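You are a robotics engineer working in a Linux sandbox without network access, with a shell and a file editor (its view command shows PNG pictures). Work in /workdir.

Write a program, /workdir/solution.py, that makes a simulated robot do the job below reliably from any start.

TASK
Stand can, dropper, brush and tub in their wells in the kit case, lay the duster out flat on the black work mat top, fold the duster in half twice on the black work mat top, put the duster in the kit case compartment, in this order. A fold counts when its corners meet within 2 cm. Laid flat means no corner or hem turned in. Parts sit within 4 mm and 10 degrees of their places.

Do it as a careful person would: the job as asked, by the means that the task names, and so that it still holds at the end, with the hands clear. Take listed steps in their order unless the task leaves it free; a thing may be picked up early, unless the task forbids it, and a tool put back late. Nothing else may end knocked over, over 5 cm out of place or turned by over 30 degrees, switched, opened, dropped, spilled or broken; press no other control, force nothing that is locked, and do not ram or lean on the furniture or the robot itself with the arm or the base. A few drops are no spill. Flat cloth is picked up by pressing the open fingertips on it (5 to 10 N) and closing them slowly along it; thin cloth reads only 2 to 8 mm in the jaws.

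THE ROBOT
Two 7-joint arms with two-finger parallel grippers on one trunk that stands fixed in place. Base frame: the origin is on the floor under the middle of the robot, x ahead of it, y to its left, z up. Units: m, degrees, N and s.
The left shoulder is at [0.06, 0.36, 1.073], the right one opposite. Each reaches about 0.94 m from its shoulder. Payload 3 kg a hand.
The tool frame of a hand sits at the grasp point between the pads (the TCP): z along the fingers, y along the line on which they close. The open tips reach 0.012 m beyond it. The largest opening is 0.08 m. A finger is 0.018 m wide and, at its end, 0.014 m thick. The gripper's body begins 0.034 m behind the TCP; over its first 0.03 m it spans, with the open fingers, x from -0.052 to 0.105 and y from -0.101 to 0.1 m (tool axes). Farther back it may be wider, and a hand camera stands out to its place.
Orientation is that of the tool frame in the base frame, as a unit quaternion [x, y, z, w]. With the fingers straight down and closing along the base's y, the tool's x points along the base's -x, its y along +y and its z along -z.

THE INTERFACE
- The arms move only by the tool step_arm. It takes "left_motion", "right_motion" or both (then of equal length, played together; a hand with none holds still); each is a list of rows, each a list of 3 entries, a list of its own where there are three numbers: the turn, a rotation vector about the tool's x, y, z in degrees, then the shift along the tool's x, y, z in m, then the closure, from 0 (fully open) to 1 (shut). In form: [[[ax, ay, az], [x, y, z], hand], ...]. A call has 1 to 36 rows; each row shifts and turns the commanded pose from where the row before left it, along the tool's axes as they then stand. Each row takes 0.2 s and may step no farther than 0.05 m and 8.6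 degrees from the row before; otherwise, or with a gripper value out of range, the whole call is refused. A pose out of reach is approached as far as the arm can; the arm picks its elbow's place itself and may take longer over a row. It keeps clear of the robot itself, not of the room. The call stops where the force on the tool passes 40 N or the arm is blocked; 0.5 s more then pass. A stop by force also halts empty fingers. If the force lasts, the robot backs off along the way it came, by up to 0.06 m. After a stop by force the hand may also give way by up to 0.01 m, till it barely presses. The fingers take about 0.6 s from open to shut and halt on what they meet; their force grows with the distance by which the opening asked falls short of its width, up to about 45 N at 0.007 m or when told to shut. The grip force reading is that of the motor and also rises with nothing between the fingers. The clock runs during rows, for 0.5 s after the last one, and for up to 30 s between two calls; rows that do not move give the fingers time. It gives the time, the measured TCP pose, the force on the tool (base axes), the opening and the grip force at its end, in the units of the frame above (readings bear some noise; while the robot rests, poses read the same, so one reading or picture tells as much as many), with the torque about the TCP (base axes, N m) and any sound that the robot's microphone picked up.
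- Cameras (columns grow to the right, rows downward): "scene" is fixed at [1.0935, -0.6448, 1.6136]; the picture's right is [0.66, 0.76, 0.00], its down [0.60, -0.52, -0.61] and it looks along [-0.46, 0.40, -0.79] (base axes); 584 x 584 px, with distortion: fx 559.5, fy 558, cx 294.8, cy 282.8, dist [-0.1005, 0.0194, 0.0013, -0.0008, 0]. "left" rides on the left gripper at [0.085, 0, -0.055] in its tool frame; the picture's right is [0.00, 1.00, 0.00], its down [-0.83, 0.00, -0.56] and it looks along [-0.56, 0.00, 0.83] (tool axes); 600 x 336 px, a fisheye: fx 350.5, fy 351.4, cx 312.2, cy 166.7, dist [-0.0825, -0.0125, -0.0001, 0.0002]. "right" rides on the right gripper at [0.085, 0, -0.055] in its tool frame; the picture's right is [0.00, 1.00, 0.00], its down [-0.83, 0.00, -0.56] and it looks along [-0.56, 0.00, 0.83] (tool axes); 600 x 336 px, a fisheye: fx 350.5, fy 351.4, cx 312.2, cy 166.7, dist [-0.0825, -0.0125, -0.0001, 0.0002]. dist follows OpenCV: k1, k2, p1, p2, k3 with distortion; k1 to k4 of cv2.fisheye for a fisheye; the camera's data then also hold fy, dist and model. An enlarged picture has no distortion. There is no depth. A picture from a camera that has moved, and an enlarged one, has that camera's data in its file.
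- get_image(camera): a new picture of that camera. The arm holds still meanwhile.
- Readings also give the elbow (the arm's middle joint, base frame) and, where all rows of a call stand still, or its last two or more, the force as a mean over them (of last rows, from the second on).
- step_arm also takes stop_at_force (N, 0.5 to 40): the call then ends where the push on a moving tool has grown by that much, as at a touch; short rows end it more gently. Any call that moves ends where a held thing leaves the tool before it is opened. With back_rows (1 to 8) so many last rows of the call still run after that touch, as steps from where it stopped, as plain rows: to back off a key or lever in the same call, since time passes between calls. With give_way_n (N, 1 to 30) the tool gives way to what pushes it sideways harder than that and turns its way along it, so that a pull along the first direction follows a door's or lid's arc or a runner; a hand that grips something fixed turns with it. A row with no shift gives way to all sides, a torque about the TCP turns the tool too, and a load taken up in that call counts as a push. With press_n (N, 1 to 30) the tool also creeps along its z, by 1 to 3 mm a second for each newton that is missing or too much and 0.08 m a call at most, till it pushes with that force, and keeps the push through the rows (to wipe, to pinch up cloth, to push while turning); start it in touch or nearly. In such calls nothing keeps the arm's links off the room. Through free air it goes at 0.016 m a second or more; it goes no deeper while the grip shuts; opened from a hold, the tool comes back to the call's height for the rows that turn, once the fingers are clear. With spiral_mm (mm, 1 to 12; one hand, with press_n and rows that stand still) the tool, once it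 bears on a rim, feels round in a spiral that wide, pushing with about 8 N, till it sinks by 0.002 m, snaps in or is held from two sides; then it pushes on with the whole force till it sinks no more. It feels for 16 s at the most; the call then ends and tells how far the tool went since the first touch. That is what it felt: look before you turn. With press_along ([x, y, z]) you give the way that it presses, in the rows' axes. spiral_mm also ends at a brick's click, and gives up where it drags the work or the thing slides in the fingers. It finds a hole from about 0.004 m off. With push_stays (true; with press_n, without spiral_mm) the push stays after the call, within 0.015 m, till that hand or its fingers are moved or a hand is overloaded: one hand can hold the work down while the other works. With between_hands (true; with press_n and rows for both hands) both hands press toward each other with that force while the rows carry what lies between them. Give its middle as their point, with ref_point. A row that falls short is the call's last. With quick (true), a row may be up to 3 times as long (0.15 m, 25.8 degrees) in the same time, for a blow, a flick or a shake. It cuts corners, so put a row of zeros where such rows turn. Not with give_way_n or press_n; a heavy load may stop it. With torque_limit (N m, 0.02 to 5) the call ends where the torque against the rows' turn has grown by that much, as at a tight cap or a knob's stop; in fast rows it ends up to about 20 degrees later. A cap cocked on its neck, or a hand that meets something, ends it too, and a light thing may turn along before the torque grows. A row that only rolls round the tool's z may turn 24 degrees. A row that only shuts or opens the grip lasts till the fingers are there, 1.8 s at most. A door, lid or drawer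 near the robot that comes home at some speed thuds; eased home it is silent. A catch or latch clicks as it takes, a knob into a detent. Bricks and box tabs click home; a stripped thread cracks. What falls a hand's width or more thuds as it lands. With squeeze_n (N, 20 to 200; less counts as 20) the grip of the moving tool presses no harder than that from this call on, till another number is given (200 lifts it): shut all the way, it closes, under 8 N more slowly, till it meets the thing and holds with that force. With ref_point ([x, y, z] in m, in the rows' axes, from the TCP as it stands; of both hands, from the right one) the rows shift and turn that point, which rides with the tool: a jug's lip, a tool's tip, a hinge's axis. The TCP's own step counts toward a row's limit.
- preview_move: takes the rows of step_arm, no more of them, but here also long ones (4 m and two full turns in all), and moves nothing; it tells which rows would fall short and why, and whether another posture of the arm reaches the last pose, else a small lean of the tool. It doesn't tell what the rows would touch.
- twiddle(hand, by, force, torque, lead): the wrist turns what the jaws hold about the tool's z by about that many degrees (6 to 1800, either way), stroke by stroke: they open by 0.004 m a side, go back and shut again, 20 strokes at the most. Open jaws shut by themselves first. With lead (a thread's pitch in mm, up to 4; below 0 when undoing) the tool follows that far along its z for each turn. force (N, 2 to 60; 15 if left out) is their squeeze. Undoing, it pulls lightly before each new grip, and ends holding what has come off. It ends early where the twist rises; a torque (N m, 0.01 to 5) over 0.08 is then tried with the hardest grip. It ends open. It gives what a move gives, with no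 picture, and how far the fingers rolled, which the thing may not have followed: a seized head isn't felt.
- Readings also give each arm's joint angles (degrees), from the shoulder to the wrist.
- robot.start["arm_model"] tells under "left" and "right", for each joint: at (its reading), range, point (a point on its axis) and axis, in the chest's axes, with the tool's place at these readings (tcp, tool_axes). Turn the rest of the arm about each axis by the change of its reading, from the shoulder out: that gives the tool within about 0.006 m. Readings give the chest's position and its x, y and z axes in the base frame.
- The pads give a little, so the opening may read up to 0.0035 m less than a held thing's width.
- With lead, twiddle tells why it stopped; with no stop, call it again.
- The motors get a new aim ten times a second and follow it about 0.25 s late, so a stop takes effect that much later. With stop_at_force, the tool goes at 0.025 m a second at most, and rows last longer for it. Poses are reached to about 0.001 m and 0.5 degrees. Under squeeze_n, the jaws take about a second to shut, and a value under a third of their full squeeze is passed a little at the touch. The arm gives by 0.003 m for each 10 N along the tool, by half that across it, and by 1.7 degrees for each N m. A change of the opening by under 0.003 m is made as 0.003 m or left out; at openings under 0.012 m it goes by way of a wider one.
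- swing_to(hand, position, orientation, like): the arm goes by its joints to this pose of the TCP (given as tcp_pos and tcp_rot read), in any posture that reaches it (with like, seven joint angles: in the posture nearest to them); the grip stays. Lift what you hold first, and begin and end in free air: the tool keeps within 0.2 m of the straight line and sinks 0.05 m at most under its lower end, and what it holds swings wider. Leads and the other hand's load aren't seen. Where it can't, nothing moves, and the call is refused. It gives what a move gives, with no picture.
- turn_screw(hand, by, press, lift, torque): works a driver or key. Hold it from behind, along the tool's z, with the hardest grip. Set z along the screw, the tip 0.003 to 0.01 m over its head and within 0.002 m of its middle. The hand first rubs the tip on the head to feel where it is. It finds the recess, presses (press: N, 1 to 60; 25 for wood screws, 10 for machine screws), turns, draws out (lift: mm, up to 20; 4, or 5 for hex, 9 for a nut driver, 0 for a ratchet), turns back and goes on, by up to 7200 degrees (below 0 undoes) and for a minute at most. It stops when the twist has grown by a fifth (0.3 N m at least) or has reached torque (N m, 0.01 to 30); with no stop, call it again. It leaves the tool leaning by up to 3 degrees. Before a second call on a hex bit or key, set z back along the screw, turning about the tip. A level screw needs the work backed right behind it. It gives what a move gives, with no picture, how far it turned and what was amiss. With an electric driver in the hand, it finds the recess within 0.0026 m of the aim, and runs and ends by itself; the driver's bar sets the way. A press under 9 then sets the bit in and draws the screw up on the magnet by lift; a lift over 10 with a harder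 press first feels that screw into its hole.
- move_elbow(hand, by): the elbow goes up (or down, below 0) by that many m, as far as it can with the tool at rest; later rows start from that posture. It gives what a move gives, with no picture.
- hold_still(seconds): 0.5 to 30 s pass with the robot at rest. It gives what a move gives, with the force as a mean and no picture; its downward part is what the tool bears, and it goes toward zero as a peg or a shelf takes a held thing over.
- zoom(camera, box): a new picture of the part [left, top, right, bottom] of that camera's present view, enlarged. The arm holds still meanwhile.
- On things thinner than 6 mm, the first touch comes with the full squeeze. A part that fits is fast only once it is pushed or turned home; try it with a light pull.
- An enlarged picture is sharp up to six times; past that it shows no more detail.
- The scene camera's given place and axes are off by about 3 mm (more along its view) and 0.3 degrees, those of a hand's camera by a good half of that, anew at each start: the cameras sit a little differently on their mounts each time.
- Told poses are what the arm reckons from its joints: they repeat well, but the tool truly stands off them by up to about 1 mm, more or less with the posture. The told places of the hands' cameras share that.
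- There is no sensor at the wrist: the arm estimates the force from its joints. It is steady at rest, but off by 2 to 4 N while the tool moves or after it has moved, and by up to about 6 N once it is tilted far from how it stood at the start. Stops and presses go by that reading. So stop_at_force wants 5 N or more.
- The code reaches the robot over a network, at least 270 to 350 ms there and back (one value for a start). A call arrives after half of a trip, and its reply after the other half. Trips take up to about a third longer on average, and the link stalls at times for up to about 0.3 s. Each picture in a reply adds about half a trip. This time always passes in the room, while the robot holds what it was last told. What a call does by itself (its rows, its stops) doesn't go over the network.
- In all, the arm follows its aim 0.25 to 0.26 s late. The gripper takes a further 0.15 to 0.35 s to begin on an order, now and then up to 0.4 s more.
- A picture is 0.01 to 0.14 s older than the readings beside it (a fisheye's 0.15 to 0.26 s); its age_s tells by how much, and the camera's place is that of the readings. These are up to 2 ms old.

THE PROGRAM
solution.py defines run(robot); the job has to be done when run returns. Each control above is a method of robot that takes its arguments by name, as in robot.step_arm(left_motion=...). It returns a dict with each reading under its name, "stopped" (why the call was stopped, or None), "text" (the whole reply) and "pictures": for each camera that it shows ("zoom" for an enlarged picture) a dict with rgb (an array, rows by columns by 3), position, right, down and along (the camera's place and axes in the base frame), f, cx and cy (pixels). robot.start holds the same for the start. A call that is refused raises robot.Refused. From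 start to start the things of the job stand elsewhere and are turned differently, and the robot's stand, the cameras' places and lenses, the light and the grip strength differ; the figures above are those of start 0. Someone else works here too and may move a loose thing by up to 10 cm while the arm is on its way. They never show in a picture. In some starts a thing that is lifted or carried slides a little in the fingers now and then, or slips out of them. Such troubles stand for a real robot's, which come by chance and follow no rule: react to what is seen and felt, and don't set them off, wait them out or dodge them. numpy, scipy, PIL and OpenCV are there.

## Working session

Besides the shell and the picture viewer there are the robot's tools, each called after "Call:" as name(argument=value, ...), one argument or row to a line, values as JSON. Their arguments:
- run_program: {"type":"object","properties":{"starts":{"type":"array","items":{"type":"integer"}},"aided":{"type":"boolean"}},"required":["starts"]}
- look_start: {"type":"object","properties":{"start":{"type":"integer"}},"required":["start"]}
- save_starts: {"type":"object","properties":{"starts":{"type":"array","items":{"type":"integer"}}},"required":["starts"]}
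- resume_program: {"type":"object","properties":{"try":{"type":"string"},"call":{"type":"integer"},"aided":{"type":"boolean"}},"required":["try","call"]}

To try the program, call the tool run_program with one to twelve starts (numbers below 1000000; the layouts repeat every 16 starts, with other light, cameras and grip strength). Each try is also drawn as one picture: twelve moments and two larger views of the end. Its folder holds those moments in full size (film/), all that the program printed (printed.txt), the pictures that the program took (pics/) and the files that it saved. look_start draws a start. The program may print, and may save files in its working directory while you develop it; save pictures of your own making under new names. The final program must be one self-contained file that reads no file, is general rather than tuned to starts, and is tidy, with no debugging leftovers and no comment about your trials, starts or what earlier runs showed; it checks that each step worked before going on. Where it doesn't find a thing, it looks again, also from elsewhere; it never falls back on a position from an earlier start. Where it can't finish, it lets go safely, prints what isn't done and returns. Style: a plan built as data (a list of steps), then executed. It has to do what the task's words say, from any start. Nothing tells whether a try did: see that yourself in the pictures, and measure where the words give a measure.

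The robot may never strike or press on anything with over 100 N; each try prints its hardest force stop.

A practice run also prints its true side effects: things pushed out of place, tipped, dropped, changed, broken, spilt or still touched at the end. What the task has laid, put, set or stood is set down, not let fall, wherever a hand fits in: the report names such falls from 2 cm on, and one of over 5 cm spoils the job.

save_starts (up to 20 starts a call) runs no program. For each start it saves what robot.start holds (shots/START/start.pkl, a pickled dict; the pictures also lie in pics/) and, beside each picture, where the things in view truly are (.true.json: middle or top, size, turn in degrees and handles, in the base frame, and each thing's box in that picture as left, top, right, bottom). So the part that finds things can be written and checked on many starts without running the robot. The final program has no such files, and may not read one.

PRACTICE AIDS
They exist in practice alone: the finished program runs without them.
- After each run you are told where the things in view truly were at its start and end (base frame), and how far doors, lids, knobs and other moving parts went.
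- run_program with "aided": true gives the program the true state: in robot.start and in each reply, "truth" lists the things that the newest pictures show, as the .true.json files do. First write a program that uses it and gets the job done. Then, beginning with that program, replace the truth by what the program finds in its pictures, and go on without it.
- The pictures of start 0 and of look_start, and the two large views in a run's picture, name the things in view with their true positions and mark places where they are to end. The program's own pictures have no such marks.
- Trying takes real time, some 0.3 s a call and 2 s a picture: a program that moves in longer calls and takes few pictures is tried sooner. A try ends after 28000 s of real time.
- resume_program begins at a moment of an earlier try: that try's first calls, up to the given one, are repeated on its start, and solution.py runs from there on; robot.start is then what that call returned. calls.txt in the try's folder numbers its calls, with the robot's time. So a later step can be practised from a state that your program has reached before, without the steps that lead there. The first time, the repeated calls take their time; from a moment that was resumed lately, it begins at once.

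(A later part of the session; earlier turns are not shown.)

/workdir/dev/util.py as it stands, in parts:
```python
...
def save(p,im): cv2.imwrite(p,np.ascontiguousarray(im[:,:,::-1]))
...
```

Call:
run_program(
  starts=[304,305,306,307,308,309,310,311,312,313,314,315],
)

```text
start 304: the program ran to its end; ended at 369 s after 166 calls; force stops 0; side effects: none; picture: runs/103_start304/film.png
truly, at the start (base frame, m): spray can middle [0.677, -0.42, 0.794], turned 55.0 degrees; oil dropper middle [0.837, -0.4, 0.777], turned 15.0 degrees; dusting brush middle [0.759, -0.408, 0.785], turned 17.0 degrees; swab tub middle [0.906, -0.482, 0.779], turned 120.0 degrees; duster middle [0.677, 0.079, 0.756], its own corners [[0.595, 0.172, 0.746], [0.572, -0.01, 0.745], [0.782, -0.013, 0.745], [0.787, 0.168, 0.745]], 54% lying open; black work mat top top [0.73, -0.195, 0.742], turned -90.0 degrees; kit case compartment top [0.675, -0.567, 0.744], turned -90.0 degrees; rag dish middle [0.68, 0.079, 0.751], turned -91.0 degrees; new battery middle [0.62, 0.238, 0.771], turned -82.0 degrees; thick lens middle [0.718, 0.31, 0.85], turned -90.0 degrees; reflector cup middle [0.718, 0.31, 0.833], turned -90.0 degrees; lantern head middle [0.718, 0.31, 0.825], turned -90.0 degrees
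truly, at the end (base frame, m): spray can middle [0.802, -0.498, 0.798], turned 55.0 degrees; oil dropper middle [0.801, -0.542, 0.781], turned 65.0 degrees; dusting brush middle [0.801, -0.584, 0.789], turned 67.0 degrees; swab tub middle [0.801, -0.637, 0.783], turned -170.0 degrees; duster middle [0.672, -0.568, 0.748], its own corners [[0.748, -0.511, 0.745], [0.732, -0.503, 0.745], [0.727, -0.498, 0.748], [0.74, -0.509, 0.745]], 28% lying open; black work mat top top [0.73, -0.195, 0.742], turned -90.0 degrees; kit case compartment top [0.677, -0.568, 0.744], turned -90.0 degrees; thick lens middle [0.718, 0.31, 0.85], turned -90.0 degrees; reflector cup middle [0.718, 0.31, 0.833], turned -90.0 degrees; kit case middle [0.712, -0.568, 0.757], turned -90.0 degrees; lantern head middle [0.718, 0.31, 0.825], turned -90.0 degrees; new battery middle [0.62, 0.238, 0.771], turned -82.0 degrees; lantern body middle [0.718, 0.31, 0.769], turned -90.0 degrees
all done

start 305: the program ran to its end; ended at 376 s after 167 calls; force stops 0; side effects: none; picture: runs/103_start305/film.png
truly, at the start (base frame, m): spray can middle [0.773, -0.356, 0.794], turned -177.0 degrees; oil dropper middle [0.687, -0.364, 0.777], turned 154.0 degrees; dusting brush middle [0.614, -0.33, 0.786], turned 77.0 degrees; swab tub middle [0.942, -0.356, 0.779], turned -161.0 degrees; duster middle [0.738, 0.13, 0.756], its own corners [[0.653, 0.221, 0.746], [0.634, 0.039, 0.745], [0.844, 0.04, 0.745], [0.845, 0.221, 0.745]], 54% lying open; black work mat top top [0.78, -0.145, 0.742], turned -90.0 degrees; kit case compartment top [0.725, -0.517, 0.744], turned -90.0 degrees; rag dish middle [0.74, 0.13, 0.751], turned -90.0 degrees; new battery middle [0.67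, 0.288, 0.771], turned -82.0 degrees; thick lens middle [0.768, 0.36, 0.85], turned -90.0 degrees; reflector cup middle [0.768, 0.36, 0.833], turned -90.0 degrees; lantern head middle [0.768, 0.36, 0.825], turned -90.0 degrees; light puck middle [0.768, 0.36, 0.826], turned -90.0 degrees
truly, at the end (base frame, m): spray can middle [0.85, -0.445, 0.798], turned -177.0 degrees; oil dropper middle [0.85, -0.489, 0.781], turned 133.0 degrees; dusting brush middle [0.849, -0.532, 0.789], turned 118.0 degrees; swab tub middle [0.85, -0.586, 0.783], turned -120.0 degrees; duster middle [0.716, -0.519, 0.748], its own corners [[0.784, -0.457, 0.745], [0.778, -0.454, 0.745], [0.775, -0.452, 0.746], [0.777, -0.456, 0.747]], 27% lying open; black work mat top top [0.78, -0.145, 0.742], turned -90.0 degrees; kit case compartment top [0.725, -0.517, 0.744], turned -90.0 degrees; thick lens middle [0.768, 0.36, 0.85], turned -90.0 degrees; reflector cup middle [0.768, 0.36, 0.833], turned -90.0 degrees; new battery middle [0.67, 0.288, 0.771], turned -82.0 degrees; lantern head middle [0.768, 0.36, 0.825], turned -90.0 degrees; light puck middle [0.768, 0.36, 0.826], turned -90.0 degrees; kit case middle [0.76, -0.517, 0.757], turned -90.0 degrees; sponge middle [0.25, -0.67, 0.776]; lantern body middle [0.768, 0.36, 0.769], turned -90.0 degrees
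all done

start 306: the program ran to its end; ended at 349 s after 163 calls; force stops 0; side effects: none; picture: runs/103_start306/film.png
truly, at the start (base frame, m): spray can middle [0.912, -0.381, 0.794], turned 56.0 degrees; oil dropper middle [0.584, -0.354, 0.777], turned -126.0 degrees; dusting brush middle [0.648, -0.38, 0.785], turned 71.0 degrees; swab tub middle [0.821, -0.34, 0.779], turned -124.0 degrees; duster middle [0.682, 0.126, 0.756], its own corners [[0.601, 0.22, 0.746], [0.575, 0.038, 0.745], [0.785, 0.032, 0.745], [0.793, 0.213, 0.745]], 53% lying open; black work mat top top [0.73, -0.145, 0.742], turned -90.0 degrees; kit case compartment top [0.675, -0.517, 0.744], turned -90.0 degrees; rag dish middle [0.685, 0.125, 0.751], turned -92.0 degrees; new battery middle [0.62, 0.288, 0.771], turned -82.0 degrees; thick lens middle [0.718, 0.36, 0.85], turned -90.0 degrees; reflector cup middle [0.718, 0.36, 0.833], turned -90.0 degrees; lantern head middle [0.718, 0.36, 0.825], turned -90.0 degrees; lantern body middle [0.718, 0.36, 0.769], turned -90.0 degrees
truly, at the end (base frame, m): spray can middle [0.799, -0.445, 0.798], turned 56.0 degrees; oil dropper middle [0.799, -0.491, 0.781], turned -67.0 degrees; dusting brush middle [0.799, -0.531, 0.789], turned 101.0 degrees; swab tub middle [0.8, -0.586, 0.783], turned -94.0 degrees; duster middle [0.665, -0.513, 0.749], its own corners [[0.726, -0.447, 0.745], [0.719, -0.442, 0.745], [0.713, -0.435, 0.749], [0.716, -0.442, 0.748]], 28% lying open; black work mat top top [0.73, -0.145, 0.742], turned -90.0 degrees; kit case compartment top [0.675, -0.517, 0.744], turned -90.0 degrees; thick lens middle [0.718, 0.36, 0.85], turned -90.0 degrees; reflector cup middle [0.718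, 0.36, 0.833], turned -90.0 degrees; lantern head middle [0.718, 0.36, 0.825], turned -90.0 degrees; kit case middle [0.71, -0.517, 0.757], turned -90.0 degrees; new battery middle [0.62, 0.288, 0.771], turned -82.0 degrees; lantern body middle [0.718, 0.36, 0.769], turned -90.0 degrees; sponge middle [0.2, -0.67, 0.776]
all done

start 307: the program ran to its end; ended at 385 s after 170 calls; force stops 0; side effects: none; picture: runs/103_start307/film.png
truly, at the start (base frame, m): spray can middle [0.933, -0.355, 0.794], turned -153.0 degrees; oil dropper middle [0.583, -0.359, 0.777], turned -29.0 degrees; dusting brush middle [0.645, -0.38, 0.785], turned -97.0 degrees; swab tub middle [0.722, -0.35, 0.779], turned -81.0 degrees; duster middle [0.676, 0.133, 0.756], its own corners [[0.591, 0.223, 0.746], [0.574, 0.04, 0.745], [0.784, 0.044, 0.745], [0.783, 0.225, 0.745]], 55% lying open; black work mat top top [0.73, -0.145, 0.742], turned -90.0 degrees; kit case compartment top [0.675, -0.517, 0.744], turned -90.0 degrees; rag dish middle [0.679, 0.133, 0.751], turned -89.0 degrees; new battery middle [0.62, 0.288, 0.771], turned -82.0 degrees; thick lens middle [0.718, 0.36, 0.85], turned -90.0 degrees; reflector cup middle [0.718, 0.36, 0.833], turned -90.0 degrees; lantern head middle [0.718, 0.36, 0.825], turned -90.0 degrees; kit case middle [0.71, -0.517, 0.757], turned -90.0 degrees; scrap tray middle [0.862, 0.26, 0.755], turned -90.0 degrees; lantern body middle [0.718, 0.36, 0.769], turned -90.0 degrees; sponge middle [0.2, -0.67, 0.776]
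truly, at the end (base frame, m): spray can middle [0.8, -0.445, 0.798], turned -143.0 degrees; oil dropper middle [0.799, -0.491, 0.781], turned 32.0 degrees; dusting brush middle [0.799, -0.531, 0.789], turned -66.0 degrees; swab tub middle [0.8, -0.585, 0.783], turned -42.0 degrees; duster middle [0.672, -0.508, 0.748], its own corners [[0.75, -0.461, 0.745], [0.733, -0.443, 0.745], [0.725, -0.436, 0.747], [0.73, -0.435, 0.747]], 29% lying open; black work mat top top [0.73, -0.145, 0.742], turned -90.0 degrees; kit case compartment top [0.675, -0.517, 0.744], turned -90.0 degrees; thick lens middle [0.718, 0.36, 0.85], turned -90.0 degrees; reflector cup middle [0.718, 0.36, 0.833], turned -90.0 degrees; lantern head middle [0.718, 0.36, 0.825], turned -90.0 degrees; kit case middle [0.71, -0.517, 0.757], turned -90.0 degrees; new battery middle [0.62, 0.288, 0.771], turned -82.0 degrees; lantern body middle [0.718, 0.36, 0.769], turned -90.0 degrees; sponge middle [0.2, -0.67, 0.776]
all done

start 308: the program ran to its end; ended at 384 s after 174 calls; force stops 0; side effects: none; picture: runs/103_start308/film.png
truly, at the start (base frame, m): spray can middle [0.896, -0.428, 0.794], turned 105.0 degrees; oil dropper middle [0.709, -0.367, 0.777], turned 77.0 degrees; dusting brush middle [0.78, -0.343, 0.785], turned 126.0 degrees; swab tub middle [0.847, -0.353, 0.779], turned 93.0 degrees; duster middle [0.672, 0.145, 0.756], its own corners [[0.592, 0.24, 0.746], [0.564, 0.058, 0.745], [0.774, 0.051, 0.745], [0.784, 0.231, 0.745]], 54% lying open; black work mat top top [0.73, -0.145, 0.742], turned -90.0 degrees; kit case compartment top [0.675, -0.517, 0.744], turned -90.0 degrees; rag dish middle [0.674, 0.145, 0.751], turned -92.0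 degrees; new battery middle [0.62, 0.288, 0.771], turned -82.0 degrees; kit case middle [0.71, -0.517, 0.757], turned -90.0 degrees; thick lens middle [0.718, 0.36, 0.85], turned -90.0 degrees; lantern head middle [0.718, 0.36, 0.825], turned -90.0 degrees
truly, at the end (base frame, m): spray can middle [0.799, -0.446, 0.798], turned 106.0 degrees; oil dropper middle [0.8, -0.49, 0.781], turned 157.0 degrees; dusting brush middle [0.799, -0.532, 0.789], turned 136.0 degrees; swab tub middle [0.801, -0.585, 0.783], turned 123.0 degrees; duster middle [0.674, -0.517, 0.749], its own corners [[0.746, -0.46, 0.745], [0.736, -0.454, 0.745], [0.732, -0.447, 0.748], [0.735, -0.457, 0.748]], 27% lying open; black work mat top top [0.73, -0.145, 0.742], turned -90.0 degrees; kit case compartment top [0.675, -0.518, 0.744], turned -90.0 degrees; thick lens middle [0.718, 0.36, 0.85], turned -90.0 degrees; lantern head middle [0.718, 0.36, 0.825], turned -90.0 degrees; kit case middle [0.71, -0.518, 0.757], turned -90.0 degrees; new battery middle [0.62, 0.288, 0.771], turned -82.0 degrees; lantern body middle [0.718, 0.36, 0.769], turned -90.0 degrees; sponge middle [0.2, -0.67, 0.776]
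all done

start 309: the program ran to its end; ended at 370 s after 172 calls; force stops 0; side effects: none; picture: runs/103_start309/film.png
truly, at the start (base frame, m): spray can middle [0.881, -0.377, 0.794], turned 160.0 degrees; oil dropper middle [0.586, -0.354, 0.777], turned 40.0 degrees; dusting brush middle [0.667, -0.329, 0.786], turned -105.0 degrees; swab tub middle [0.732, -0.362, 0.779], turned -95.0 degrees; duster middle [0.668, 0.14, 0.756], its own corners [[0.582, 0.23, 0.746], [0.566, 0.047, 0.745], [0.776, 0.052, 0.745], [0.774, 0.233, 0.745]], 54% lying open; black work mat top top [0.73, -0.145, 0.742], turned -90.0 degrees; kit case compartment top [0.675, -0.517, 0.744], turned -90.0 degrees; rag dish middle [0.67, 0.14, 0.751], turned -89.0 degrees; thick lens middle [0.718, 0.36, 0.85], turned -90.0 degrees; new battery middle [0.62, 0.288, 0.771], turned -82.0 degrees; reflector cup middle [0.718, 0.36, 0.833], turned -90.0 degrees; lantern head middle [0.718, 0.36, 0.825], turned -90.0 degrees; lantern body middle [0.718, 0.36, 0.769], turned -90.0 degrees; scrap tray middle [0.862, 0.26, 0.755], turned -90.0 degrees
truly, at the end (base frame, m): spray can middle [0.799, -0.445, 0.798], turned 159.0 degrees; oil dropper middle [0.8, -0.491, 0.781], turned 103.0 degrees; dusting brush middle [0.799, -0.531, 0.789], turned -74.0 degrees; swab tub middle [0.8, -0.585, 0.783], turned -45.0 degrees; duster middle [0.672, -0.514, 0.749], its own corners [[0.736, -0.448, 0.747], [0.728, -0.446, 0.745], [0.726, -0.438, 0.748], [0.729, -0.451, 0.748]], 27% lying open; black work mat top top [0.73, -0.145, 0.742], turned -90.0 degrees; kit case compartment top [0.675, -0.517, 0.744], turned -90.0 degrees; thick lens middle [0.718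, 0.36, 0.85], turned -90.0 degrees; lantern head middle [0.718, 0.36, 0.825], turned -90.0 degrees; kit case middle [0.71, -0.517, 0.757], turned -90.0 degrees; new battery middle [0.62, 0.288, 0.771], turned -82.0 degrees; lantern body middle [0.718, 0.36, 0.769], turned -90.0 degrees; sponge middle [0.2, -0.67, 0.776]
all done

start 310: the program ran to its end; ended at 408 s after 175 calls; force stops 0; side effects: none; picture: runs/103_start310/film.png
truly, at the start (base frame, m): spray can middle [0.936, -0.42, 0.794], turned 52.0 degrees; oil dropper middle [0.616, -0.37, 0.777], turned -17.0 degrees; dusting brush middle [0.557, -0.382, 0.785], turned -79.0 degrees; swab tub middle [0.767, -0.352, 0.779], turned 163.0 degrees; duster middle [0.676, 0.137, 0.756], its own corners [[0.582, 0.217, 0.746], [0.584, 0.033, 0.745], [0.793, 0.06, 0.745], [0.772, 0.24, 0.745]], 54% lying open; black work mat top top [0.73, -0.145, 0.742], turned -90.0 degrees; kit case compartment top [0.675, -0.517, 0.744], turned -90.0 degrees; kit case middle [0.71, -0.517, 0.757], turned -90.0 degrees; rag dish middle [0.679, 0.137, 0.751], turned -83.0 degrees
truly, at the end (base frame, m): spray can middle [0.8, -0.444, 0.798], turned 62.0 degrees; oil dropper middle [0.799, -0.491, 0.781], turned -77.0 degrees; dusting brush middle [0.799, -0.532, 0.789], turned -49.0 degrees; swab tub middle [0.799, -0.585, 0.783], turned -154.0 degrees; duster middle [0.667, -0.515, 0.748], its own corners [[0.743, -0.461, 0.745], [0.729, -0.447, 0.745], [0.699, -0.427, 0.747], [0.725, -0.448, 0.747]], 30% lying open; black work mat top top [0.73, -0.145, 0.742], turned -90.0 degrees; kit case compartment top [0.675, -0.517, 0.744], turned -90.0 degrees; thick lens middle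 [0.718, 0.36, 0.85], turned -90.0 degrees; reflector cup middle [0.718, 0.36, 0.833], turned -90.0 degrees; lantern head middle [0.718, 0.36, 0.825], turned -90.0 degrees; kit case middle [0.71, -0.517, 0.757], turned -90.0 degrees; new battery middle [0.62, 0.288, 0.771], turned -82.0 degrees; lantern body middle [0.718, 0.36, 0.769], turned -90.0 degrees; sponge middle [0.2, -0.67, 0.776]
all done

start 311: the program ran to its end; ended at 353 s after 164 calls; force stops 0; side effects: none; picture: runs/103_start311/film.png
truly, at the start (base frame, m): spray can middle [0.898, -0.437, 0.794], turned -59.0 degrees; oil dropper middle [0.555, -0.325, 0.777], turned 127.0 degrees; dusting brush middle [0.614, -0.372, 0.785], turned -38.0 degrees; swab tub middle [0.821, -0.338, 0.779], turned 123.0 degrees; duster middle [0.67, 0.126, 0.756], its own corners [[0.59, 0.221, 0.746], [0.562, 0.039, 0.745], [0.772, 0.032, 0.745], [0.782, 0.213, 0.745]], 54% lying open; black work mat top top [0.73, -0.145, 0.742], turned -90.0 degrees; kit case compartment top [0.675, -0.517, 0.744], turned -90.0 degrees; rag dish middle [0.672, 0.126, 0.751], turned -92.0 degrees; new battery middle [0.62, 0.288, 0.771], turned -82.0 degrees; kit case middle [0.71, -0.517, 0.757], turned -90.0 degrees; thick lens middle [0.718, 0.36, 0.85], turned -90.0 degrees; reflector cup middle [0.718, 0.36, 0.833], turned -90.0 degrees; lantern head middle [0.718, 0.36, 0.825], turned -90.0 degrees; sponge middle [0.2, -0.67, 0.776]; lantern body middle [0.718, 0.36, 0.769], turned -90.0 degrees
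truly, at the end (base frame, m): spray can middle [0.8, -0.445, 0.798], turned -59.0 degrees; oil dropper middle [0.799, -0.49, 0.781], turned -173.0 degrees; dusting brush middle [0.798, -0.53, 0.789], turned -6.0 degrees; swab tub middle [0.8, -0.584, 0.783], turned 152.0 degrees; duster middle [0.675, -0.516, 0.748], its own corners [[0.747, -0.462, 0.746], [0.744, -0.457, 0.745], [0.74, -0.447, 0.748], [0.735, -0.454, 0.749]], 28% lying open; black work mat top top [0.73, -0.145, 0.742], turned -90.0 degrees; kit case compartment top [0.675, -0.517, 0.744], turned -90.0 degrees; thick lens middle [0.718, 0.36, 0.85], turned -90.0 degrees; reflector cup middle [0.718, 0.36, 0.833], turned -90.0 degrees; lantern head middle [0.718, 0.36, 0.825], turned -90.0 degrees; kit case middle [0.71, -0.517, 0.757], turned -90.0 degrees; new battery middle [0.62, 0.288, 0.771], turned -82.0 degrees; lantern body middle [0.718, 0.36, 0.769], turned -90.0 degrees; sponge middle [0.2, -0.67, 0.776]
all done

start 312: the program ran to its end; ended at 61 s after 34 calls; force stops 0; side effects: none; picture: runs/103_start312/film.png
truly, at the start (base frame, m): spray can middle [0.843, -0.365, 0.794], turned -91.0 degrees; oil dropper middle [0.934, -0.329, 0.777], turned 92.0 degrees; dusting brush middle [0.694, -0.348, 0.785], turned 26.0 degrees; swab tub middle [0.785, -0.347, 0.779], turned -89.0 degrees; duster middle [0.676, 0.139, 0.756], its own corners [[0.595, 0.234, 0.746], [0.568, 0.053, 0.745], [0.778, 0.045, 0.745], [0.787, 0.226, 0.745]], 54% lying open; black work mat top top [0.73, -0.145, 0.742], turned -90.0 degrees; kit case compartment top [0.675, -0.517, 0.744], turned -90.0 degrees; rag dish middle [0.678, 0.139, 0.751], turned -92.0 degrees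; new battery middle [0.62, 0.288, 0.771], turned -82.0 degrees; thick lens middle [0.718, 0.36, 0.85], turned -90.0 degrees; reflector cup middle [0.718, 0.36, 0.833], turned -90.0 degrees; lantern head middle [0.718, 0.36, 0.825], turned -90.0 degrees
truly, at the end (base frame, m): spray can middle [0.843, -0.365, 0.794], turned -91.0 degrees; oil dropper middle [0.934, -0.329, 0.777], turned 92.0 degrees; dusting brush middle [0.694, -0.348, 0.785], turned 26.0 degrees; swab tub middle [0.785, -0.347, 0.779], turned -89.0 degrees; duster middle [0.676, 0.139, 0.756], its own corners [[0.595, 0.234, 0.746], [0.568, 0.053, 0.745], [0.778, 0.045, 0.745], [0.787, 0.226, 0.745]], 54% lying open; black work mat top top [0.73, -0.145, 0.742], turned -90.0 degrees; kit case compartment top [0.675, -0.517, 0.744], turned -90.0 degrees; thick lens middle [0.718, 0.36, 0.85], turned -90.0 degrees; reflector cup middle [0.718, 0.36, 0.833], turned -90.0 degrees; lantern head middle [0.718, 0.36, 0.825], turned -90.0 degrees; kit case middle [0.71, -0.517, 0.757], turned -90.0 degrees; new battery middle [0.62, 0.288, 0.771], turned -82.0 degrees; lantern body middle [0.718, 0.36, 0.769], turned -90.0 degrees; sponge middle [0.2, -0.67, 0.776]
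find the mat and the case: the right arm fell short
find the mat and the case: the right arm fell short
find the mat and the case: the right arm fell short
not done: find the mat and the case; stand the can in its well; stand the dropper in its well; stand the brush in its well; stand the tub in its well; open the duster out on the mat; lay the duster flat; fold the duster once; fold the duster again; put the duster in the compartment

start 313: the program ran to its end; ended at 550 s after 263 calls; force stops 1, the hardest at 40 N; side effects: none; picture: runs/103_start313/film.png
truly, at the start (base frame, m): spray can middle [0.809, -0.418, 0.794], turned -125.0 degrees; oil dropper middle [0.655, -0.413, 0.777], turned 51.0 degrees; dusting brush middle [0.703, -0.395, 0.785], turned -10.0 degrees; swab tub middle [0.918, -0.411, 0.779], turned 49.0 degrees; duster middle [0.673, 0.102, 0.756], its own corners [[0.595, 0.198, 0.746], [0.564, 0.017, 0.745], [0.774, 0.006, 0.745], [0.786, 0.186, 0.745]], 54% lying open; black work mat top top [0.73, -0.195, 0.742], turned -90.0 degrees; kit case compartment top [0.675, -0.567, 0.744], turned -90.0 degrees; rag dish middle [0.676, 0.102, 0.751], turned -93.0 degrees; new battery middle [0.62, 0.238, 0.771], turned -82.0 degrees; kit case middle [0.71, -0.567, 0.757], turned -90.0 degrees; thick lens middle [0.718, 0.31, 0.85], turned -90.0 degrees; reflector cup middle [0.718, 0.31, 0.833], turned -90.0 degrees; lantern head middle [0.718, 0.31, 0.825], turned -90.0 degrees; lantern body middle [0.718, 0.31, 0.769], turned -90.0 degrees
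truly, at the end (base frame, m): spray can middle [0.8, -0.497, 0.798], turned -129.0 degrees; oil dropper middle [0.798, -0.541, 0.781], turned 111.0 degrees; dusting brush middle [0.798, -0.583, 0.789], turned 22.0 degrees; swab tub middle [0.798, -0.637, 0.783], turned 117.0 degrees; duster middle [0.682, -0.183, 0.747], its own corners [[0.789, -0.106, 0.743], [0.696, -0.306, 0.745], [0.695, -0.305, 0.743], [0.782, -0.106, 0.743]], 43% lying open; black work mat top top [0.73, -0.195, 0.742], turned -90.0 degrees; kit case compartment top [0.674, -0.567, 0.744], turned -90.0 degrees; thick lens middle [0.718, 0.31, 0.85], turned -90.0 degrees; reflector cup middle [0.718, 0.31, 0.833], turned -90.0 degrees; kit case middle [0.709, -0.567, 0.757], turned -90.0 degrees; lantern head middle [0.718, 0.31, 0.825], turned -90.0 degrees; new battery middle [0.62, 0.238, 0.771], turned -82.0 degrees; lantern body middle [0.718, 0.31, 0.769], turned -90.0 degrees
stand the can in its well: stopped in row 5 (right hand): the held thing left the tool; the commanded pose is now the measured one
stand the tub in its well: stopped in row 7 (right hand): the held thing left the tool; the commanded pose is now the measured one
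stand the tub in its well: stopped in row 5 (right hand): the held thing left the tool; the commanded pose is now the measured one
fold the duster again: the strip was not pinched on its middle line
fold the duster again: the duster's rim is not where it was
fold the duster again: the duster's rim is not where it was
fold the duster again: the duster's rim is not where it was
fold the duster again: the duster's rim is not where it was
fold the duster again: the duster's rim is not where it was
fold the duster again: the duster's rim is not where it was
not done: fold the duster again; put the duster in the compartment

start 314: the program ran to its end; ended at 435 s after 207 calls; force stops 0; side effects: none; picture: runs/103_start314/film.png
truly, at the start (base frame, m): spray can middle [0.74, -0.37, 0.794], turned -71.0 degrees; oil dropper middle [0.909, -0.355, 0.777], turned -5.0 degrees; dusting brush middle [0.658, -0.367, 0.785], turned 4.0 degrees; swab tub middle [0.585, -0.333, 0.78], turned -92.0 degrees; duster middle [0.673, 0.13, 0.756], its own corners [[0.594, 0.225, 0.746], [0.565, 0.044, 0.745], [0.775, 0.035, 0.745], [0.786, 0.216, 0.745]], 54% lying open; black work mat top top [0.73, -0.145, 0.742], turned -90.0 degrees; kit case compartment top [0.675, -0.517, 0.744], turned -90.0 degrees; rag dish middle [0.676, 0.13, 0.751], turned -93.0 degrees; new battery middle [0.62, 0.288, 0.771], turned -82.0 degrees; thick lens middle [0.718, 0.36, 0.85], turned -90.0 degrees; reflector cup middle [0.718, 0.36, 0.833], turned -90.0 degrees; lantern head middle [0.718, 0.36, 0.825], turned -90.0 degrees; kit case middle [0.71, -0.517, 0.757], turned -90.0 degrees; lantern body middle [0.718, 0.36, 0.769], turned -90.0 degrees
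truly, at the end (base frame, m): spray can middle [0.799, -0.445, 0.798], turned -69.0 degrees; oil dropper middle [0.801, -0.491, 0.781], turned 56.0 degrees; dusting brush middle [0.8, -0.532, 0.789], turned 44.0 degrees; swab tub middle [0.801, -0.584, 0.783], turned -52.0 degrees; duster middle [0.665, -0.52, 0.748], its own corners [[0.731, -0.458, 0.745], [0.722, -0.449, 0.745], [0.714, -0.44, 0.749], [0.717, -0.45, 0.749]], 28% lying open; black work mat top top [0.73, -0.145, 0.742], turned -90.0 degrees; kit case compartment top [0.675, -0.517, 0.744], turned -90.0 degrees; thick lens middle [0.718, 0.36, 0.85], turned -90.0 degrees; lantern head middle [0.718, 0.36, 0.825], turned -90.0 degrees; kit case middle [0.71, -0.517, 0.757], turned -90.0 degrees; new battery middle [0.62, 0.288, 0.771], turned -82.0 degrees; lantern body middle [0.718, 0.36, 0.769], turned -90.0 degrees; sponge middle [0.2, -0.67, 0.776]
stand the can in its well: stopped in row 4 (right hand): the held thing left the tool; the commanded pose is now the measured one
all done

start 315: the program ran to its end; ended at 473 s after 204 calls; force stops 0; side effects: none; picture: runs/103_start315/film.png
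truly, at the start (base frame, m): spray can middle [0.803, -0.343, 0.794], turned 94.0 degrees; oil dropper middle [0.587, -0.369, 0.777], turned 26.0 degrees; dusting brush middle [0.918, -0.423, 0.785], turned -123.0 degrees; swab tub middle [0.673, -0.356, 0.779], turned 119.0 degrees; duster middle [0.677, 0.127, 0.756], its own corners [[0.593, 0.219, 0.746], [0.572, 0.036, 0.745], [0.783, 0.037, 0.745], [0.785, 0.218, 0.745]], 52% lying open; black work mat top top [0.73, -0.145, 0.742], turned -90.0 degrees; kit case compartment top [0.675, -0.517, 0.744], turned -90.0 degrees; kit case middle [0.71, -0.517, 0.757], turned -90.0 degrees; rag dish middle [0.679, 0.127, 0.751], turned -90.0 degrees; sponge middle [0.2, -0.67, 0.776]; new battery middle [0.62, 0.288, 0.771], turned -82.0 degrees
truly, at the end (base frame, m): spray can middle [0.8, -0.445, 0.798], turned 94.0 degrees; oil dropper middle [0.799, -0.49, 0.781], turned 66.0 degrees; dusting brush middle [0.799, -0.531, 0.789], turned 132.0 degrees; swab tub middle [0.8, -0.586, 0.783], turned 158.0 degrees; duster middle [0.667, -0.513, 0.748], its own corners [[0.732, -0.45, 0.745], [0.723, -0.444, 0.745], [0.716, -0.435, 0.749], [0.723, -0.446, 0.747]], 28% lying open; black work mat top top [0.73, -0.145, 0.742], turned -90.0 degrees; kit case compartment top [0.675, -0.517, 0.744], turned -90.0 degrees; thick lens middle [0.718, 0.36, 0.85], turned -90.0 degrees; reflector cup middle [0.718, 0.36, 0.833], turned -90.0 degrees; lantern head middle [0.718, 0.36, 0.825], turned -90.0 degrees; kit case middle [0.71, -0.517, 0.757], turned -90.0 degrees; new battery middle [0.62, 0.288, 0.771], turned -82.0 degrees; lantern body middle [0.718, 0.36, 0.769], turned -90.0 degrees; sponge middle [0.2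, -0.67, 0.776]
stand the brush in its well: stopped in row 6 (right hand): the held thing left the tool; the commanded pose is now the measured one
all done
```

```bash
cd /workdir && cat runs/103_start312/calls.txt | cut -c1-220 | head -40; ls runs/103_start312 runs/103_start312/pics; tail -45 runs/103_start313/calls.txt | cut -c1-160; ls runs/103_start313/pics | grep png | tail -24 | tr '\n' ' '; ls runs/103_start310/pics | grep png | tail -12 | tr '\n' ' '; sed -n '/^def find_case/,/^def follow_case/p;/^def find_mat/,/^$/p' src/20_find.py
```

```text
1 3.3 s step_arm
2 4.8 s step_arm
3 5.2 s get_image
4 9.9 s step_arm
5 10.3 s zoom
6 13.2 s step_arm
7 15.1 s step_arm
8 16.4 s step_arm
9 17.4 s step_arm
10 21.2 s step_arm
11 22.5 s step_arm
12 23.7 s step_arm
13 24.1 s get_image
14 28.2 s step_arm
15 28.6 s zoom
16 31.5 s step_arm
17 32.5 s step_arm
18 34.0 s step_arm
19 35.0 s step_arm
20 38.8 s step_arm
21 40.0 s step_arm
22 41.4 s step_arm
23 41.9 s get_image
24 46.0 s step_arm
25 46.3 s zoom
26 49.2 s step_arm
27 50.3 s step_arm
28 51.6 s step_arm
29 52.6 s step_arm
30 56.1 s step_arm
31 57.2 s step_arm
32 58.5 s step_arm
33 59.6 s step_arm
34 60.7 s step_arm
runs/103_start312:
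calls.txt
film
film.png
pics
printed.txt
solution.py

runs/103_start312/pics:
000_left.json
000_left.png
000_right.json
000_right.png
000_scene.json
000_scene.png
003_scene.json
003_scene.png
005_zoom.json
005_zoom.png
016_scene.json
016_scene.png
018_zoom.json
018_zoom.png
028_scene.json
028_scene.png
030_zoom.json
030_zoom.png
219 455.8 s step_arm
220 458.3 s step_arm
221 469.8 s step_arm
222 471.2 s step_arm
223 471.6 s get_image
224 474.2 s step_arm
225 476.2 s step_arm
226 478.4 s step_arm
227 479.8 s hold_still
228 486.8 s step_arm
229 487.2 s zoom
230 490.5 s step_arm
231 491.0 s zoom
232 492.6 s hold_still
233 495.9 s step_arm
234 496.2 s zoom
235 499.4 s step_arm
236 499.8 s zoom
237 501.4 s hold_still
238 504.5 s step_arm
239 504.9 s zoom
240 508.1 s step_arm
241 508.5 s zoom
242 510.1 s hold_still
243 513.2 s step_arm
244 513.6 s zoom
245 516.9 s step_arm
246 517.2 s zoom
247 518.9 s hold_still
248 522.0 s step_arm
249 522.5 s zoom
250 526.6 s step_arm
251 527.0 s zoom
252 528.5 s hold_still
253 532.6 s step_arm
254 533.0 s zoom
255 536.2 s step_arm
256 536.5 s zoom
257 538.1 s hold_still
258 541.3 s step_arm
259 541.7 s zoom
260 543.5 s step_arm
261 545.8 s step_arm
262 547.0 s step_arm
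263 550.0 s step_arm
200_zoom.png 201_right.png 210_zoom.png 214_scene.png 216_zoom.png 228_zoom.png 240_zoom.png 247_zoom.png 257_zoom.png 259_zoom.png 265_right.png 272_zoom.png 274_zoom.png 277_zoom.png 279_zoom.png 282_zoom.png 284_zoom.png 288_zoom.png 290_zoom.png 293_zoom.png 295_zoom.png 298_zoom.png 300_zoom.png 304_zoom.png 129_zoom.png 144_zoom.png 158_zoom.png 165_zoom.png 175_zoom.png 178_zoom.png 185_right.png 189_left.png 190_right.png 194_zoom.png 204_zoom.png 206_zoom.png def find_case(view):
    """The case, roughly, by its pale block with the four dark wells."""
    def pattern(xy):
        values = within(xy, CASE_BLOCK).astype(float)
        for part in PARTS:
            values[np.hypot(xy[..., 0], xy[..., 1] - part.well_y) < part.well_radius] = 0
        return values, within(xy, ((-0.075, -0.103), CASE_OUTLINE[1]))

    brightness = np.log(view.rgb.mean(-1) + 8)
    case, fit = match_pattern(view, brightness, CASE_BLOCK_Z, pattern, 0.132, range(-180, 180, 6), 0.003)
    return case if fit > 0.45 else None


def follow_case(view, case):
def find_mat(view):
    """The mat, roughly: a dark square on the green table."""
    def pattern(xy):
        size = np.abs(xy).max(-1)
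        return (size < MAT_SIDE / 2).astype(float), (size < MAT_SIDE / 2 + 0.02) & (size > MAT_SIDE / 2 - 0.04)
```

View /workdir/runs/103_start312/film.png

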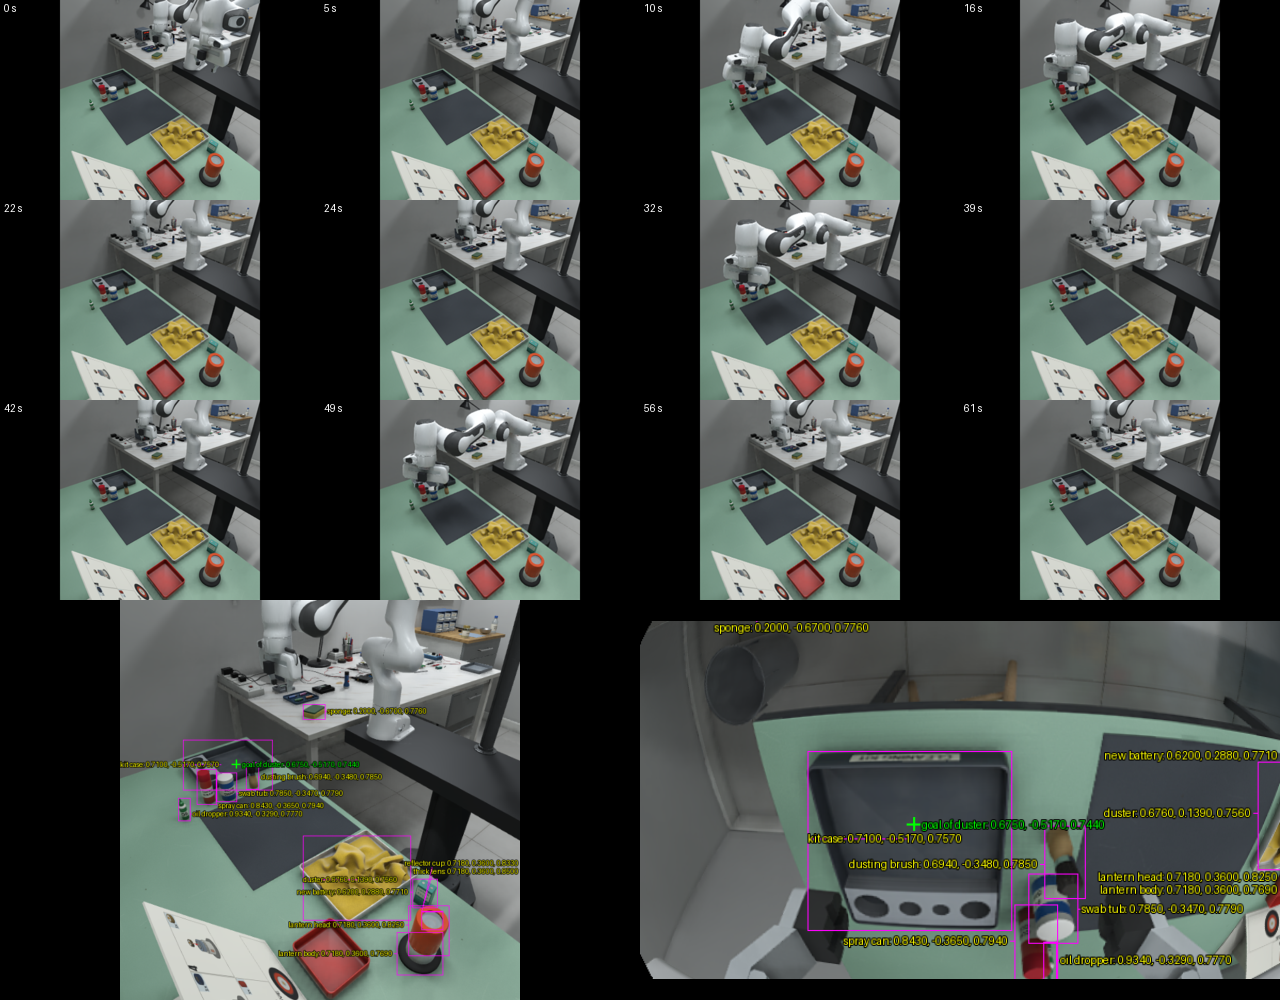

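```bash
cd /workdir && cat > /tmp/m.py <<'EOF'
from PIL import Image, ImageDraw
import glob
def pics(s): return sorted(glob.glob(f'runs/103_start{s}/pics/*.png'))
rows=[[p for p in pics(313) if p[-12:-9] in('257','259','272','274') or p.endswith('265_right.png')]+[p for p in pics(312) if p.endswith('005_zoom.png')]]
for s in (310,307,304,314):
    P=pics(s); Z=[p for p in P if 'zoom' in p]; R=[p for p in P if p.endswith('right.png') and p>Z[-4] and p<Z[-3]]
    rows.append([Z[-5],R[0] if R else Z[-4],Z[-3],Z[-2],Z[-1]])
W=300; im=Image.new('RGB',(6*W,len(rows)*W))
for j,r in enumerate(rows):
    for i,p in enumerate(r):
        a=Image.open(p).convert('RGB')
        if 'zoom' in p and j and i in (2,3): w=a.size[0]; a=a.crop((w*.15,w*.15,w*.85,w*.85))
        a.thumbnail((W,W)) if max(a.size)>W else None; im.paste(a,(i*W,j*W)); ImageDraw.Draw(im).text((i*W+3,j*W+3),p[14:17]+' '+p.split('/')[-1],fill='red')
im.save('/tmp/m.png')
EOF
python3 /tmp/m.py; sed -n '/^class View/,/^class Eyes/p' src/10_view.py | head -50; cat runs/103_start312/pics/005_zoom.json; grep -n "def load\|def view" dev/*.py | head -5
```

```text
class View:
    """A picture with its camera. `mount` corrects the camera's seat: a turn, then a shift, in its own axes."""

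    def __init__(self, picture, mount=None):
        self.picture = picture
        self.rgb = picture["rgb"].astype(np.float32)
        self.focal = np.array([picture["f"], picture.get("fy", picture["f"])], float)
        self.middle = np.array([picture["cx"], picture["cy"]], float)
        self.dist = picture.get("dist")
        self.fisheye = picture.get("model") == "fisheye"
        self.seat(mount)

    def seat(self, mount):
        told = np.array([self.picture[k] for k in ("right", "down", "along")], float).T
        self.axes, self.origin = told, np.array(self.picture["position"], float)
        if mount is not None:
            self.axes = told @ Rotation.from_rotvec(mount[:3]).as_matrix()
            self.origin = self.origin + told @ mount[3:]

    def project(self, points):
        """Pixels of points (..., 3); far outside the picture for what the lens cannot see."""
        local = (np.asarray(points, float) - self.origin) @ self.axes
        flat = local[..., :2] / np.maximum(local[..., 2:], 1e-6)
        r2 = (flat ** 2).sum(-1, keepdims=True)
        k = self.dist
        if k is not None and self.fisheye:
            r = np.sqrt(r2) + 1e-12
            t = np.arctan(r)
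            flat = flat * t * np.polyval([k[3], k[2], k[1], k[0], 1], t * t) / r
        elif k is not None:
            tangential = np.array([k[3], k[2]])
            flat = flat * (np.polyval([k[4], k[1], k[0], 1], r2) + 2 * (flat @ tangential)[..., None]) + r2 * tangential
        return np.where(r2 < (6.0 if self.fisheye else 2.0), self.middle + self.focal * flat, -1e4)

    def shows(self, points, border=1):
        pixels = self.project(points)
        return ((pixels >= border) & (pixels <= np.array(self.rgb.shape[1::-1]) - 1 - border)).all(-1)

    def sample(self, points, image=None):
        """The picture (or a map of its size) at points; zero outside."""
        image = self.rgb if image is None else image
        pixels = self.project(points).astype(np.float32)
        listed = pixels.reshape(-1, 2)
        padded = np.resize(listed, (len(listed) // 512 + 1, 512, 2))
        values = cv2.remap(image, padded, None, cv2.INTER_LINEAR)
        return values.reshape(-1, *image.shape[2:])[:len(listed)].reshape(pixels.shape[:-1] + image.shape[2:])


def grid(low, high, step, z):
    """Points of a level plane; the first index runs along x, the second along y."""
{"position": [0.8535, -0.2777, 1.0007], "right": [-0.9395, 0.0008, -0.3426], "down": [-0.191, 0.829, 0.5256], "along": [0.2843, 0.5592, -0.7787], "f": 513.2, "cx": 303.8, "cy": 308.3, "age_s": 0.184}dev/t_g.py:3:def load(p,mount=None):
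dev/util.py:4:def load(path):
```

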